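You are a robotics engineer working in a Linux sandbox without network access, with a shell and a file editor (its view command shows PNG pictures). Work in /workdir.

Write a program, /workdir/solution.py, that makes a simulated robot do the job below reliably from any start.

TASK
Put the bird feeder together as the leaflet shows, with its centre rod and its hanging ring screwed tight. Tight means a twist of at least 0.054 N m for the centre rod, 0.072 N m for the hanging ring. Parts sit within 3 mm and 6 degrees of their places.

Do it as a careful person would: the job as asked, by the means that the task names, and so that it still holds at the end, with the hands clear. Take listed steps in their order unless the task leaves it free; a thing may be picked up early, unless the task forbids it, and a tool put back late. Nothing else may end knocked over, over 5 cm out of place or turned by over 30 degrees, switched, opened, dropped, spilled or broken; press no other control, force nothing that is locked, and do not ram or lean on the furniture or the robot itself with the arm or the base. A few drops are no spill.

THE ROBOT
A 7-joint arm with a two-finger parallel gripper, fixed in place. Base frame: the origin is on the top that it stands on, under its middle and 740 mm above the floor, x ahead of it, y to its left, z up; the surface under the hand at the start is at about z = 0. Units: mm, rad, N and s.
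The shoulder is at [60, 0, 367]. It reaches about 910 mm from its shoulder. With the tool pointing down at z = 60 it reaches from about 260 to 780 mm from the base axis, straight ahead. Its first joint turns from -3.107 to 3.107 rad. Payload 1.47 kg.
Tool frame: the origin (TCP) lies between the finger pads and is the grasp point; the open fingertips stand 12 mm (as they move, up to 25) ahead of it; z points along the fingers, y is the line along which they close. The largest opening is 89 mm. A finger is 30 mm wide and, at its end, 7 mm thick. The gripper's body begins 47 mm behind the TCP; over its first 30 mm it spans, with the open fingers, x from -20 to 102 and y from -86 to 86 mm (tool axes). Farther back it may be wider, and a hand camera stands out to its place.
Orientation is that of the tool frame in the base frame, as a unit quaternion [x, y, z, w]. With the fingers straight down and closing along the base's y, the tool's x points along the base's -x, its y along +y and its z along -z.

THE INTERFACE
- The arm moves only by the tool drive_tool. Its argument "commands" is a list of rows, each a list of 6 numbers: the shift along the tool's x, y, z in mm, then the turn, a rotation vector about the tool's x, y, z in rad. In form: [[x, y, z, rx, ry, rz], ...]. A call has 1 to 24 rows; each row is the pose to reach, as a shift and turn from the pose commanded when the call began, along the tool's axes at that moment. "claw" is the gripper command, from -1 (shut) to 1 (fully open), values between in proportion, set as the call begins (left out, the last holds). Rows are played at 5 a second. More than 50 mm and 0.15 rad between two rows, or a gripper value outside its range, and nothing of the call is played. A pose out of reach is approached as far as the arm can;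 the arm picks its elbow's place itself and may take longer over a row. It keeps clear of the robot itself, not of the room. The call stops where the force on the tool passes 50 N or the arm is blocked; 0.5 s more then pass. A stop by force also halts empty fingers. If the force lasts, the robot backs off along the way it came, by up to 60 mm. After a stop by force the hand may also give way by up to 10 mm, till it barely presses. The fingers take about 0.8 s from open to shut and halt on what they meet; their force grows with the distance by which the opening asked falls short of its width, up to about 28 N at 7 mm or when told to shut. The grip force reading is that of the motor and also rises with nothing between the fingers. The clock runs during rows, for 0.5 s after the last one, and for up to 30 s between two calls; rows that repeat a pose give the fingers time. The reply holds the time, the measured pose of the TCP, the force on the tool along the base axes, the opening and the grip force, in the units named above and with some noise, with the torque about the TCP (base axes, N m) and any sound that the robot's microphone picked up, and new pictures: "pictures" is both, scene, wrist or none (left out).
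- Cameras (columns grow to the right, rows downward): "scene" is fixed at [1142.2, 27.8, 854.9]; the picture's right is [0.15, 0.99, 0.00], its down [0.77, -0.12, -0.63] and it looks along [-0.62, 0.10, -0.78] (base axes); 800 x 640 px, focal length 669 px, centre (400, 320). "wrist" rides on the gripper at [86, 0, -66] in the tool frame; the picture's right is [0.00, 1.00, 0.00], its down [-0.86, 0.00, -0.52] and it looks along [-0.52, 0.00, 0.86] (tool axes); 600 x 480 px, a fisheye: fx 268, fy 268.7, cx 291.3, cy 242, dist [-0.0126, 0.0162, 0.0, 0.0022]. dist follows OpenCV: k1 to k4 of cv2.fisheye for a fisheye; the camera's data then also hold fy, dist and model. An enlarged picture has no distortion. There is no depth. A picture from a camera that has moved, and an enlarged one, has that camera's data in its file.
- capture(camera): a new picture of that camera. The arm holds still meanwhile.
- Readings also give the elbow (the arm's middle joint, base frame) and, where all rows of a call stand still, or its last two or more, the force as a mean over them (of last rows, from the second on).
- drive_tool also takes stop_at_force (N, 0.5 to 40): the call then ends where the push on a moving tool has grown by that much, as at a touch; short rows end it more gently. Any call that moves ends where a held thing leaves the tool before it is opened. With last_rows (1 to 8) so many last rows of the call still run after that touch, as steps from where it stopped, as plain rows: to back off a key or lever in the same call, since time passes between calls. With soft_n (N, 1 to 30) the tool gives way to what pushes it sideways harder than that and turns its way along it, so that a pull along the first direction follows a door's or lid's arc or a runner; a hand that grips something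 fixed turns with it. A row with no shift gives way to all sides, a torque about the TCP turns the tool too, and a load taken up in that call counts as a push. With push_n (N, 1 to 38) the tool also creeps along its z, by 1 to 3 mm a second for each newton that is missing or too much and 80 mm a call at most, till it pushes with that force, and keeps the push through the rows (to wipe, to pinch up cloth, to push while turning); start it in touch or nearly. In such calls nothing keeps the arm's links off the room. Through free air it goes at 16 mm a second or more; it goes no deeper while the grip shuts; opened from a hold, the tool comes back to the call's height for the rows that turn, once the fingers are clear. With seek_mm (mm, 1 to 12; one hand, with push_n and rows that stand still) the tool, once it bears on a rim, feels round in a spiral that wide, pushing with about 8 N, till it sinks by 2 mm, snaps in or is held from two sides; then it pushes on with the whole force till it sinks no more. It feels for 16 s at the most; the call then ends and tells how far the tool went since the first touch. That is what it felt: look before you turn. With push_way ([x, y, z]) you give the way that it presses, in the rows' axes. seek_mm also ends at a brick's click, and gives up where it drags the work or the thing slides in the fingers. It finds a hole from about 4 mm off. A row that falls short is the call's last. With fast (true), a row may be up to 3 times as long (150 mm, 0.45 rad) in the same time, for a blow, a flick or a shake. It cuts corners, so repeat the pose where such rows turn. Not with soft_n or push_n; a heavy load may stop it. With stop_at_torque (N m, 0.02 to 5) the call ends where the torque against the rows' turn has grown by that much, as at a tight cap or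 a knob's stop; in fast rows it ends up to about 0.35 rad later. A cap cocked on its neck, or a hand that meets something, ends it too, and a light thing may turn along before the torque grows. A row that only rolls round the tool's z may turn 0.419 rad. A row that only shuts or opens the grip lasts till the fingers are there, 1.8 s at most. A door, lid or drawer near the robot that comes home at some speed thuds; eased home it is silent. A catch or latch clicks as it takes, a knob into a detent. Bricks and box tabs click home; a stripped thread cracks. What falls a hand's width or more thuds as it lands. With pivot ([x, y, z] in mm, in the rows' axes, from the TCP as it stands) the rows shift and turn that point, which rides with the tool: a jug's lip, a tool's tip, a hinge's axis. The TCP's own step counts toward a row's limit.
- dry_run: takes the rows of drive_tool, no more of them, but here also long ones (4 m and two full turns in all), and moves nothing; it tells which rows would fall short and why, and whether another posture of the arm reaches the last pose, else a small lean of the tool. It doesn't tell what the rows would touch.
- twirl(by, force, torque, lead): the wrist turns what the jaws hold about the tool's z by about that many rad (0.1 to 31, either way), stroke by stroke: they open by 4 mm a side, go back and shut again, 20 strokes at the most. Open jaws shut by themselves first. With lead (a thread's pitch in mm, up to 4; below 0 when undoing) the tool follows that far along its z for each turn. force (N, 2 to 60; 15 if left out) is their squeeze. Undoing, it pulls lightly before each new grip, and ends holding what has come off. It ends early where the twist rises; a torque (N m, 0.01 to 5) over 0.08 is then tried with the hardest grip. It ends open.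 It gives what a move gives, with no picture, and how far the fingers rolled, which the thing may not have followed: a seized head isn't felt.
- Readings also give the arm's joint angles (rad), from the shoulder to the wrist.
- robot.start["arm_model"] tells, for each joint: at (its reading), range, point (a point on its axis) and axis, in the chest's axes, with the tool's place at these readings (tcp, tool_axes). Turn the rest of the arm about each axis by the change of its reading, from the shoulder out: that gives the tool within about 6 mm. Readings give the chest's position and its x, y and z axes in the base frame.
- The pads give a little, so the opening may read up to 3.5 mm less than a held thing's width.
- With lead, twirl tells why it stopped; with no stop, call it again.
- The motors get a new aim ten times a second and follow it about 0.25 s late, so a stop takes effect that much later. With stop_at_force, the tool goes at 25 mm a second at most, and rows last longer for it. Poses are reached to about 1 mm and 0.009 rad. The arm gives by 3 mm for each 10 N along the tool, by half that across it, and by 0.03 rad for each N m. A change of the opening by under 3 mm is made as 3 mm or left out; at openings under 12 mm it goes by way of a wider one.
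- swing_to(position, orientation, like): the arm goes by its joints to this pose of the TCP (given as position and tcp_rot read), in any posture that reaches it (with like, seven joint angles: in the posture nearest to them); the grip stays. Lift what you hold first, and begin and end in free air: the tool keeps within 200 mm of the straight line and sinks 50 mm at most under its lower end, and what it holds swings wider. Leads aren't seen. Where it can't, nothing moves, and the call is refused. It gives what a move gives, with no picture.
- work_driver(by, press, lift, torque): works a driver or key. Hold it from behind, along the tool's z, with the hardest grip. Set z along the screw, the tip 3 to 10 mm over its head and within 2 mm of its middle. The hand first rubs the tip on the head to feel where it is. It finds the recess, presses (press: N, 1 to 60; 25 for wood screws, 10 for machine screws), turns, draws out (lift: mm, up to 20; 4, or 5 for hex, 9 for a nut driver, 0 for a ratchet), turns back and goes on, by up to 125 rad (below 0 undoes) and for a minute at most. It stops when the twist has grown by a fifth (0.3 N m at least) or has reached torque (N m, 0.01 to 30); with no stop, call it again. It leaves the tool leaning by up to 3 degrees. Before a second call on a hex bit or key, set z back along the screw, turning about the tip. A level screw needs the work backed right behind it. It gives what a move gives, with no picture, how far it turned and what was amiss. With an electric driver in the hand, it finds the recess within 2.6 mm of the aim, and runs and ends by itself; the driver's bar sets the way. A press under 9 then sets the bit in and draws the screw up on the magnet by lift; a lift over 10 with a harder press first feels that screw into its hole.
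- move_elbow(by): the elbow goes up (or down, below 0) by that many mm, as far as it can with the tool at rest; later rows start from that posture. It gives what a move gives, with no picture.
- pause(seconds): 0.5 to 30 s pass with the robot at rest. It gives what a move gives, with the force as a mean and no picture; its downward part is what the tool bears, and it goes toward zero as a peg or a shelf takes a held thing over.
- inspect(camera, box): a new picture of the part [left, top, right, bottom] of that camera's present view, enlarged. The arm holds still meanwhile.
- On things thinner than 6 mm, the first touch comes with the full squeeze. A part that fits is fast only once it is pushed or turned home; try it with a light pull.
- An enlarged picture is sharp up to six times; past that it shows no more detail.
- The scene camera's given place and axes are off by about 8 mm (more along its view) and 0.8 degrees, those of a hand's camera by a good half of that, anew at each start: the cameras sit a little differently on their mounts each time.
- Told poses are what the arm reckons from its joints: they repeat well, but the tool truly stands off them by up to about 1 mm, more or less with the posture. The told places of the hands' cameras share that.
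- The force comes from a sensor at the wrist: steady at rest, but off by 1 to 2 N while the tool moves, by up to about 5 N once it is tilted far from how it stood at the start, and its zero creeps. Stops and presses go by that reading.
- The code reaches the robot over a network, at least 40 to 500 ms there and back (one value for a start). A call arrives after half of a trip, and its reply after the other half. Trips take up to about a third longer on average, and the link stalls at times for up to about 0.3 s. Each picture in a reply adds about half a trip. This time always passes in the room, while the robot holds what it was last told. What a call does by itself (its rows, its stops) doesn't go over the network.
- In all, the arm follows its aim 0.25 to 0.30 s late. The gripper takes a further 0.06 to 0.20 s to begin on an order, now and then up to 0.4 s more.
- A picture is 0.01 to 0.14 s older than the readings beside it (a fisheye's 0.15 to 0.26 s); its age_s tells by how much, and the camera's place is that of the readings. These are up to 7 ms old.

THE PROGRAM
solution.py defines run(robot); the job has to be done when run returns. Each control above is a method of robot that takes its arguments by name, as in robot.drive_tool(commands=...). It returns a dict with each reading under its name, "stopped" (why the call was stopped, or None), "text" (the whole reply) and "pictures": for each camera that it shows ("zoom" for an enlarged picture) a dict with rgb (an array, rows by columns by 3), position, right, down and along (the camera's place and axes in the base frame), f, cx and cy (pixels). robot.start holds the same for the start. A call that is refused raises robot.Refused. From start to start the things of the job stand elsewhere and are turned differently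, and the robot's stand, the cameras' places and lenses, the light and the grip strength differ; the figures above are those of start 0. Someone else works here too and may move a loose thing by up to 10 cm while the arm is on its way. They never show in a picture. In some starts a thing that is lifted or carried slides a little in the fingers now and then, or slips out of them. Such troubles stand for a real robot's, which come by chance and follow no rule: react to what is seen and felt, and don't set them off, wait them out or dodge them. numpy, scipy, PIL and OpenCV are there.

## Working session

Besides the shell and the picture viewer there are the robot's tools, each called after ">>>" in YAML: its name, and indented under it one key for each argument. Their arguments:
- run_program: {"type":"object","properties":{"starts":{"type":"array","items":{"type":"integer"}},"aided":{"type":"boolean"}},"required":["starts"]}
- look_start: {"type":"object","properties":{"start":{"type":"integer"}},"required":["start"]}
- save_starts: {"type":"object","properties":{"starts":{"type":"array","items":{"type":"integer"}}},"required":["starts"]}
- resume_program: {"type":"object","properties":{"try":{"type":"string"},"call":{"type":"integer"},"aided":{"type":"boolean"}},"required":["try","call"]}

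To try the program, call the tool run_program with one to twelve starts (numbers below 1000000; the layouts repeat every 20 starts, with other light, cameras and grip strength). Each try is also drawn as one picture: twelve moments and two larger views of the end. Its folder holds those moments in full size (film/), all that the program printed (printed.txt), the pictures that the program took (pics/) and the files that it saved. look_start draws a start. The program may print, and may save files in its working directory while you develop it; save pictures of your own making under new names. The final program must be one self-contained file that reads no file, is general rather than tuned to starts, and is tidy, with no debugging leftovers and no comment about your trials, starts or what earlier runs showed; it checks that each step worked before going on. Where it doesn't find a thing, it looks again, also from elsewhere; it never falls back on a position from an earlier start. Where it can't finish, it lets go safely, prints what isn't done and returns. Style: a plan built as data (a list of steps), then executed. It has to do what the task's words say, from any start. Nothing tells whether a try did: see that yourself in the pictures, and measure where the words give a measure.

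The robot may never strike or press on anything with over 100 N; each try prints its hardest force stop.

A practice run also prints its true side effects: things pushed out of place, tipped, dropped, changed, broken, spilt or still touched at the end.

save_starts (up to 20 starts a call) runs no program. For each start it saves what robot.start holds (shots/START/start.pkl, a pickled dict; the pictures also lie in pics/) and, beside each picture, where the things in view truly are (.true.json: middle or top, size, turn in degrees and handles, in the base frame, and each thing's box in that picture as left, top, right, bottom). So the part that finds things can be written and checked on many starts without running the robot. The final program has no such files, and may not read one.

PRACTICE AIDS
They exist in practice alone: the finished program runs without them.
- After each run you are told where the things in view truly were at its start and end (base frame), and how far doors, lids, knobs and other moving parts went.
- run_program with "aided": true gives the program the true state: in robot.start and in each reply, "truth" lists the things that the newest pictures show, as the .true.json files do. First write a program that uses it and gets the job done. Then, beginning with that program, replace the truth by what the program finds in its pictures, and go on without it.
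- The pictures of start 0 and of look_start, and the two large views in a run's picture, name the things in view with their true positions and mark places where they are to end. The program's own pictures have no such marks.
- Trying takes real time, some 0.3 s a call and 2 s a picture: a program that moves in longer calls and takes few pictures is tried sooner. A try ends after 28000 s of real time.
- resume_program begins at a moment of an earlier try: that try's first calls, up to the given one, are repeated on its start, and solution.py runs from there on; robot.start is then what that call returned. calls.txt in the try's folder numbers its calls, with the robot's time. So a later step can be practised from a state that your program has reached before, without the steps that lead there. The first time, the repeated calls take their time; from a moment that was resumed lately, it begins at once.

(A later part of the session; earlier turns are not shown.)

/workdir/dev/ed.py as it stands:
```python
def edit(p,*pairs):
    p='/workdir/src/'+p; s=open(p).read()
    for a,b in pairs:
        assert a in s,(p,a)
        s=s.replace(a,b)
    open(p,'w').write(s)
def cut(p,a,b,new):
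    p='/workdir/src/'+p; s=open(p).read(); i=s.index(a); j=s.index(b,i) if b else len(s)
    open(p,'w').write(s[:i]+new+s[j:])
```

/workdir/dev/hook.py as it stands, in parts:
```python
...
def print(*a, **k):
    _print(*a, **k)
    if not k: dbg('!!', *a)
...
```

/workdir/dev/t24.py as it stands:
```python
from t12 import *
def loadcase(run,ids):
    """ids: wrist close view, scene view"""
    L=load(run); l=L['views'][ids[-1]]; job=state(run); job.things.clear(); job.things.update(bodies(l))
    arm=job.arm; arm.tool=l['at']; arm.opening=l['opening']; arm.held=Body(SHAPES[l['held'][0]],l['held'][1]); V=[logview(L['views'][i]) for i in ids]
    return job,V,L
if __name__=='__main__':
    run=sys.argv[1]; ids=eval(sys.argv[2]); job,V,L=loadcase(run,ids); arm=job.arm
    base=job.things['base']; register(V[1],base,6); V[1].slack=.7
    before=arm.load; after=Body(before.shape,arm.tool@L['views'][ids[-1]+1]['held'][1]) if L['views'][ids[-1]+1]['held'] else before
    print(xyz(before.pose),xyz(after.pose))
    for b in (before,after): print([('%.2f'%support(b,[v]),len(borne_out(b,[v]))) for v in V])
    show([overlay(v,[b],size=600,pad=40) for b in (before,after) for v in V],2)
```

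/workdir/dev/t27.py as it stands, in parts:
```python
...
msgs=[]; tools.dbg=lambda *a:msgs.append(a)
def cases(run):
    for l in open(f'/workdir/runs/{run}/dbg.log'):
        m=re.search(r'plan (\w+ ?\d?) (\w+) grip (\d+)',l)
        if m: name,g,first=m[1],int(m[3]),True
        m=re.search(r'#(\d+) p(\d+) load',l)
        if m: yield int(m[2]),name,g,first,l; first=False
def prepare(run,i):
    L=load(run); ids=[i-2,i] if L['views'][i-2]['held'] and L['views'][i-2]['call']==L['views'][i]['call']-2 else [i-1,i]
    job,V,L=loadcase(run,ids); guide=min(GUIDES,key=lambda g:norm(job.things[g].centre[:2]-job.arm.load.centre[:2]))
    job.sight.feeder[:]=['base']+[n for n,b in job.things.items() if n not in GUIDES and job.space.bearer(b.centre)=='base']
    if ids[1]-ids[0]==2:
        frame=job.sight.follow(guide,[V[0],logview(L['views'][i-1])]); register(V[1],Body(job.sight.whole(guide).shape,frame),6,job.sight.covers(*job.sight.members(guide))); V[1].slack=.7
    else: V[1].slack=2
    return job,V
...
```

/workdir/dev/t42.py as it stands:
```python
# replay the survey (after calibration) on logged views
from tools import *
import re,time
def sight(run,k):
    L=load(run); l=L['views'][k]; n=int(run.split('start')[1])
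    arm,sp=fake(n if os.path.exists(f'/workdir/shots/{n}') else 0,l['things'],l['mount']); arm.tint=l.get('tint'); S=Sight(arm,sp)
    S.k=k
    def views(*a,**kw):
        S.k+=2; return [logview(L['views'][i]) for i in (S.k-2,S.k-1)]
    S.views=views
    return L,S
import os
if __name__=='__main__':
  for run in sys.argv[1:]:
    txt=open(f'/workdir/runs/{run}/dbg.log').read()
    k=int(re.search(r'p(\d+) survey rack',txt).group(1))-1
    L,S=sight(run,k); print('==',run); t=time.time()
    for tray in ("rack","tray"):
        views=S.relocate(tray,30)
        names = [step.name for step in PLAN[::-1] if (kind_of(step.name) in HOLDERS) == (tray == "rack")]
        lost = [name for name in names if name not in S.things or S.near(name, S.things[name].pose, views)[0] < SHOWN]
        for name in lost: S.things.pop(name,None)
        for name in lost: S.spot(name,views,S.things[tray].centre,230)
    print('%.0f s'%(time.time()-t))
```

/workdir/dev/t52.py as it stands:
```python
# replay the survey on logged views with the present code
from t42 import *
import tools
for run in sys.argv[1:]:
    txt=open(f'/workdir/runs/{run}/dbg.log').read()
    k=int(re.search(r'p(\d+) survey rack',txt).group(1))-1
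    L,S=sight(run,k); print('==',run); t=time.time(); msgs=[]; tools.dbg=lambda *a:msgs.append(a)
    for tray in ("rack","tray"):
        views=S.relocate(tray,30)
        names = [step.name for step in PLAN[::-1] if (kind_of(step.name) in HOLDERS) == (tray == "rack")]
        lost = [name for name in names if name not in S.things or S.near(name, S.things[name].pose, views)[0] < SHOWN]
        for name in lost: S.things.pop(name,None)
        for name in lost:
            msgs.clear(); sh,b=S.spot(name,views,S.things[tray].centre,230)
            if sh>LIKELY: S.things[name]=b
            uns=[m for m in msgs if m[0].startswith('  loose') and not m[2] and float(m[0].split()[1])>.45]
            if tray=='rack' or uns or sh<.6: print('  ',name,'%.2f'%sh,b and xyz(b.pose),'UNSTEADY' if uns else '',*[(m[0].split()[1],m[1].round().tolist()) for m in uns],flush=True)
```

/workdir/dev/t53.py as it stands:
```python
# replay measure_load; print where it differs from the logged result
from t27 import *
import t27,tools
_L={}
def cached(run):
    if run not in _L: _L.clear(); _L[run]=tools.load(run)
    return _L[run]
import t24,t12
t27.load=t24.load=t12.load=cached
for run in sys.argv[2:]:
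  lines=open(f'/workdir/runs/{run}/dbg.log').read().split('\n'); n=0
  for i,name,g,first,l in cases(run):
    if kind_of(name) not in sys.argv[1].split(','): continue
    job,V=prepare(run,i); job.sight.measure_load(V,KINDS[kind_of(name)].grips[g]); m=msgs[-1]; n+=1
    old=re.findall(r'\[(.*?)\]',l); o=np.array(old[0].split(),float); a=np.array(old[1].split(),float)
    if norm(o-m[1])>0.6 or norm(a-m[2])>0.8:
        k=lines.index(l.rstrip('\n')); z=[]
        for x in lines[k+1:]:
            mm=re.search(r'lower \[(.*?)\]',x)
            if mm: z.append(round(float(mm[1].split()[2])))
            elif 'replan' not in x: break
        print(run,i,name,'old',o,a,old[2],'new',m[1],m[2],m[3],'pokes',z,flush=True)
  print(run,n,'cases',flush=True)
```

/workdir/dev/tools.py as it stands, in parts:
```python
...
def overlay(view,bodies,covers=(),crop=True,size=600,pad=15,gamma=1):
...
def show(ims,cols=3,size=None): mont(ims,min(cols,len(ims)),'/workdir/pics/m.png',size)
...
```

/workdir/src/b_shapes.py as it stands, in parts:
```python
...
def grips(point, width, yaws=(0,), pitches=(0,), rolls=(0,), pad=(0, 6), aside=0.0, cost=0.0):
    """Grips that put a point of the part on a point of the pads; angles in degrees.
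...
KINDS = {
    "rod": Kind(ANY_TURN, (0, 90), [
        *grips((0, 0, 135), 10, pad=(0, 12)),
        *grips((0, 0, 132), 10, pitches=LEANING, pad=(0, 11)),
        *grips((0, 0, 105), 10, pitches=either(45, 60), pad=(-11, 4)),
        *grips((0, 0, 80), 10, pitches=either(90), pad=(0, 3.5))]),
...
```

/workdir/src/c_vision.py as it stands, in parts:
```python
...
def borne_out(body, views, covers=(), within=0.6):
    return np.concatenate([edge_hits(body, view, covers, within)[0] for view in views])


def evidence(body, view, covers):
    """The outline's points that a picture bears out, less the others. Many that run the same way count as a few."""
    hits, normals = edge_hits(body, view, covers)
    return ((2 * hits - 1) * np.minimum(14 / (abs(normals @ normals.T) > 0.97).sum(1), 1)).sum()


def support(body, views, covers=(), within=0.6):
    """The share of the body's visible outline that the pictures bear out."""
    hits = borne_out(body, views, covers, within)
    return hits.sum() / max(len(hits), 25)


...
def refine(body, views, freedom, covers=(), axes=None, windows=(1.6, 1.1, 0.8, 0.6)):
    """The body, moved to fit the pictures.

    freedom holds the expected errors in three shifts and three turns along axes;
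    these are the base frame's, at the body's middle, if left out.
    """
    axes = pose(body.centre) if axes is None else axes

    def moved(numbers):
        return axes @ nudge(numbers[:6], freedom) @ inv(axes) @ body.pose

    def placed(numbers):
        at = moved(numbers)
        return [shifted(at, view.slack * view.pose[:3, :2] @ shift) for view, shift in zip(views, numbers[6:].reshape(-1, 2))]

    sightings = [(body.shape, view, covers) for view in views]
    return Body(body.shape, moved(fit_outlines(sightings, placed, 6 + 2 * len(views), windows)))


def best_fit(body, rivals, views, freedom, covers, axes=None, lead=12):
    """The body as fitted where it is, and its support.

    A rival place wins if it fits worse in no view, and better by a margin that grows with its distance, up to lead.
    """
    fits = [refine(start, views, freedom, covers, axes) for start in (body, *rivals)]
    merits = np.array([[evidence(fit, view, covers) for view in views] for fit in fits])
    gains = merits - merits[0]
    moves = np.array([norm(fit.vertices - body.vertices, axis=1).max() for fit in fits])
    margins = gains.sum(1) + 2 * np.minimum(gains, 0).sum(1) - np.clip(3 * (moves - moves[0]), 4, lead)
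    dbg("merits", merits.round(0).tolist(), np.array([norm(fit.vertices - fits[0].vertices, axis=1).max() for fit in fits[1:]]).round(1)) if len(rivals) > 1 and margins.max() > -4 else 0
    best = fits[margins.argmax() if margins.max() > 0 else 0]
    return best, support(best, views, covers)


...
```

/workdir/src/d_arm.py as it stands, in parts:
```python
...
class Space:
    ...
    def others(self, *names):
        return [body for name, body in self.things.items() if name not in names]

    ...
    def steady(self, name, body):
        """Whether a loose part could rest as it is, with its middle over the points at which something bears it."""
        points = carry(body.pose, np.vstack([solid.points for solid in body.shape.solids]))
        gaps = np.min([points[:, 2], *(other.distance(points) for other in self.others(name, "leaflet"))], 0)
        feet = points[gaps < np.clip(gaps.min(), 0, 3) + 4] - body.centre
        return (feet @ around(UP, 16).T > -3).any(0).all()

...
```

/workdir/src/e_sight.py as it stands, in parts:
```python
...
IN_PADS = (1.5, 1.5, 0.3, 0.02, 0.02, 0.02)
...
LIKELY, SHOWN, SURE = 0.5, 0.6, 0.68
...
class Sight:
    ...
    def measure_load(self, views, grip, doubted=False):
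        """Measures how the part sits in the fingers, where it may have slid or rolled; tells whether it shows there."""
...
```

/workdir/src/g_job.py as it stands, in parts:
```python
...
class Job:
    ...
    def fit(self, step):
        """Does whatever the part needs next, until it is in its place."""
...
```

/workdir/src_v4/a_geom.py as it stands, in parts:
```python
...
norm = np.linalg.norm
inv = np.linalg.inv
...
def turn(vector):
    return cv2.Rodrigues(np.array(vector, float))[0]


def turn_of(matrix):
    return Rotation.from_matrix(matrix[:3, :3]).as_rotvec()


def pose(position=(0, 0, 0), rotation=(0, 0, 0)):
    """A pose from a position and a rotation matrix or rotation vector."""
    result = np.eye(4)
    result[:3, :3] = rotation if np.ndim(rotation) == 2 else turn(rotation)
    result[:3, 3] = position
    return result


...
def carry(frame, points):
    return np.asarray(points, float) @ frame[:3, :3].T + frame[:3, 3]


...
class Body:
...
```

```bash
cd /workdir/dev; python3 - <<'E'
from ed import *
edit('c_vision.py',
('''    fits = [refine(start, views, freedom, covers, axes) for start in (body, *rivals)]
''','''    axes = pose(body.centre) if axes is None else axes
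    fits = [refine(start, views, freedom, covers, axes) for start in (body, *rivals)]
'''),
('''    moves = np.array([norm(fit.vertices - body.vertices, axis=1).max() for fit in fits])
''','''    changes = [inv(axes) @ fit.pose @ inv(body.pose) @ axes for fit in fits]
    surprises = np.array([norm(np.r_[change[:3, 3], turn_of(change)] / freedom) ** 2 for change in changes])
'''),
('np.clip(3 * (moves - moves[0]), 4, lead)','np.clip(1.5 * (surprises - surprises[0]), 4, lead)'),
('grows with its distance, up to lead','grows, up to lead, the less likely it is'))
E
cat > t54.py <<'E'
from t27 import *
run='024_start28'; i=41; job,V=prepare(run,i); b0=job.arm.load; cv=job.space.others(); g=[c for c in cases(run) if c[0]==i][0][2]; print('grip',g)
grip=KINDS['post'].grips[g]; pads=pose(carry(b0.pose,grip.point),job.arm.tool[:3,:3]@turn((np.pi/2,0,0)))
mk=lambda s,r:Body(b0.shape,pads@pose(s,np.radians(r))@inv(pads)@b0.pose)
bs=[mk((-1.98,1.3,-.04),(-.06,.03,-.32)),mk((-.39,.11,.14),(.37,3.63,.28)),refine(mk((-.39,.11,.14),(0,0,0)),V,IN_PADS,cv,pads)]
for b in bs: print((inv(b0.pose)@b.pose)[:3,3],np.degrees(turn_of(inv(b0.pose)@b.pose)),['%.2f/%d e%.0f'%(support(b,[v],cv),len(borne_out(b,[v],cv)),evidence(b,v,cv)) for v in V])
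job.sight.measure_load(V,grip); print(*msgs[-1])
show([overlay(v,[b],size=700,pad=20) for v in V for b in bs[:2]],4)
E
timeout 200 python3 t54.py
```

```text
grip 0
[-1.48 -0.13 -1.3 ] [-0.06 -0.32 -0.03] ['0.95/288 e21', '0.51/167 e7']
[-0.81  0.73 -0.11] [ 0.37  0.28 -3.63] ['0.86/324 e18', '0.92/146 e26']
[-1.55 -0.13 -1.34] [-0.06 -0.3  -0.09] ['0.95/287 e20', '0.45/174 e5']
load 0.78 [-2.    1.32 -0.03] [-0.07  0.03 -0.31] ['0.95/288', '0.50/170']
```

View /workdir/pics/m.png

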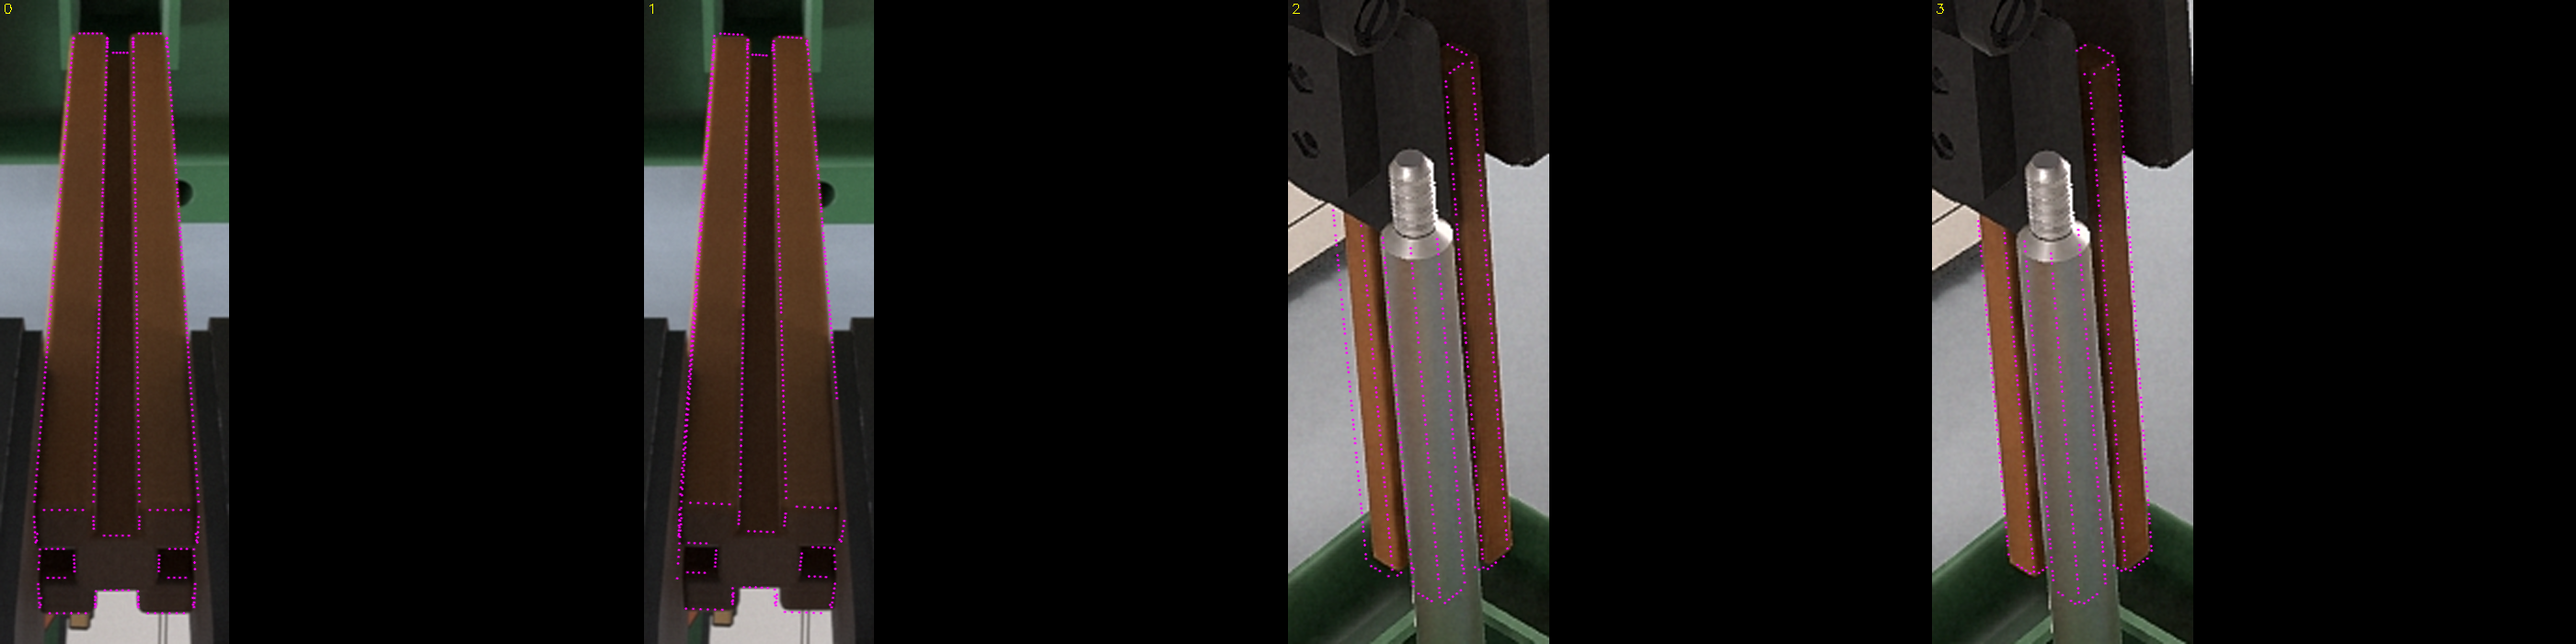

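```bash
cd /workdir/dev; (timeout 400 python3 t53.py pane 024_start34 024_start20 > /tmp/a.txt 2>&1 &  timeout 400 python3 t53.py pane,post 024_start31 024_start28 > /tmp/b.txt 2>&1; wait); cat /tmp/a.txt /tmp/b.txt | sed 's/  */ /g' | cut -c1-200; cd ..; ./b end
```

```text
024_start34 65 pane 3 old [-1.34 0.7 -0.14] [0.15 0.68 0.54] '0.96/178', '0.65/74' new [ 1.71 -2.15 -0.16] [0.1 0.64 0.36] ['0.96/183', '0.95/81'] pokes [82, 82, 82, 82, 82, 82, 82, 82, 82, 82, 82, 82
024_start34 68 pane 3 old [-0.21 0.29 -0.01] [ 0.02 -0.01 -0.31] '0.97/179', '0.62/75' new [ 3.05 -2.55 -0.05] [-0.03 -0.08 -0.51] ['0.95/189', '0.93/82'] pokes [82, 82, 82, 82, 82, 82, 82, 82, 82, 82
024_start34 71 pane 3 old [-0.14 -0.24 0.02] [-0. 0. -0.22] '0.95/180', '0.64/75' new [ 3.29 -2.64 -0.03] [-0.04 -0.06 -0.51] ['0.96/187', '0.92/82'] pokes [82, 83, 82, 82, 82, 82, 82, 82, 82, 82, 82,
024_start34 74 pane 3 old [-1.52 3.48 -0.19] [ 0.13 -0.18 -2.14] '0.96/177', '0.54/135' new [ 3.2 -3.55 -0.44] [-0.15 -0.63 -0.04] ['0.97/152', '0.94/125'] pokes []
024_start34 77 pane 3 old [ 0.64 -1.91 0.09] [-0.06 0.09 1.18] '0.95/184', '0.67/62' new [ 4.43 -5.51 0.11] [-0.14 0.08 1.33] ['0.97/192', '0.91/69'] pokes [82, 82, 82, 82, 82, 82, 82, 82, 82, 82, 82,
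024_start34 80 pane 3 old [ 3.89 -7.91 0.04] [-0.14 -0.03 0.08] '0.96/191', '0.95/74' new [ 0.52 -0.97 0.03] [-0.05 0.02 0.22] ['0.97/184', '0.62/68'] pokes []
024_start34 89 pane 4 old [-0.16 0.02 -0.48] [0.26 0.6 0.09] '0.96/182', '0.65/74' new [ 1.82 -1.7 -0.35] [0.41 0.76 0.35] ['0.94/184', '0.75/78'] pokes [0]
024_start34 10 cases
024_start20 59 pane 2 old [ 0.02 -0.35 -0.07] [ 0.15 -0.16 -0.07] '0.82/161', '0.59/96' new [ 1.22 -1.57 -0.02] [ 0.1 -0.25 -0.06] ['0.82/164', '0.96/97'] pokes [82, 81, 0]
024_start20 4 cases
024_start31 54 pane 1 old [0.01 1.04 0.1 ] [ 0.64 0.78 -0.36] '0.81/169', '0.52/98' new [ 5.34 -4.33 0.29] [ 0.58 1.05 -0.28] ['0.99/179', '0.66/99'] pokes [82, 81, 81, 81, 81, 81, 82, 81, 81, 81, 81,
024_start31 63 pane 1 old [ 0.13 -0.27 0.05] [-0.42 -0. -0.5 ] '0.92/164', '0.28/144' new [ 4.69 -5.27 0.01] [-0.07 -0.13 0.01] ['0.93/174', '0.65/141'] pokes [13, 13, 13, 13, 13, 13, 13, 13, 13, 13, 
024_start31 9 cases
024_start28 29 post 1 old [-0.46 0.31 0.05] [ 0.03 -0.58 0.16] '0.86/289', '0.93/222' new [ 0.22 -0.2 -0.07] [0.34 1.73 0.31] ['0.87/286', '0.97/219'] pokes [0]
024_start28 65 pane 3 old [ 1.14 -1.51 -0.19] [-0.19 -0.38 0.05] '0.98/172', '0.90/112' new [ 1.7 -1.9 -0.2] [-0.19 -0.38 0.05] ['0.98/172', '0.90/110'] pokes [0]
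024_start28 8 cases
2198 solution.py
```

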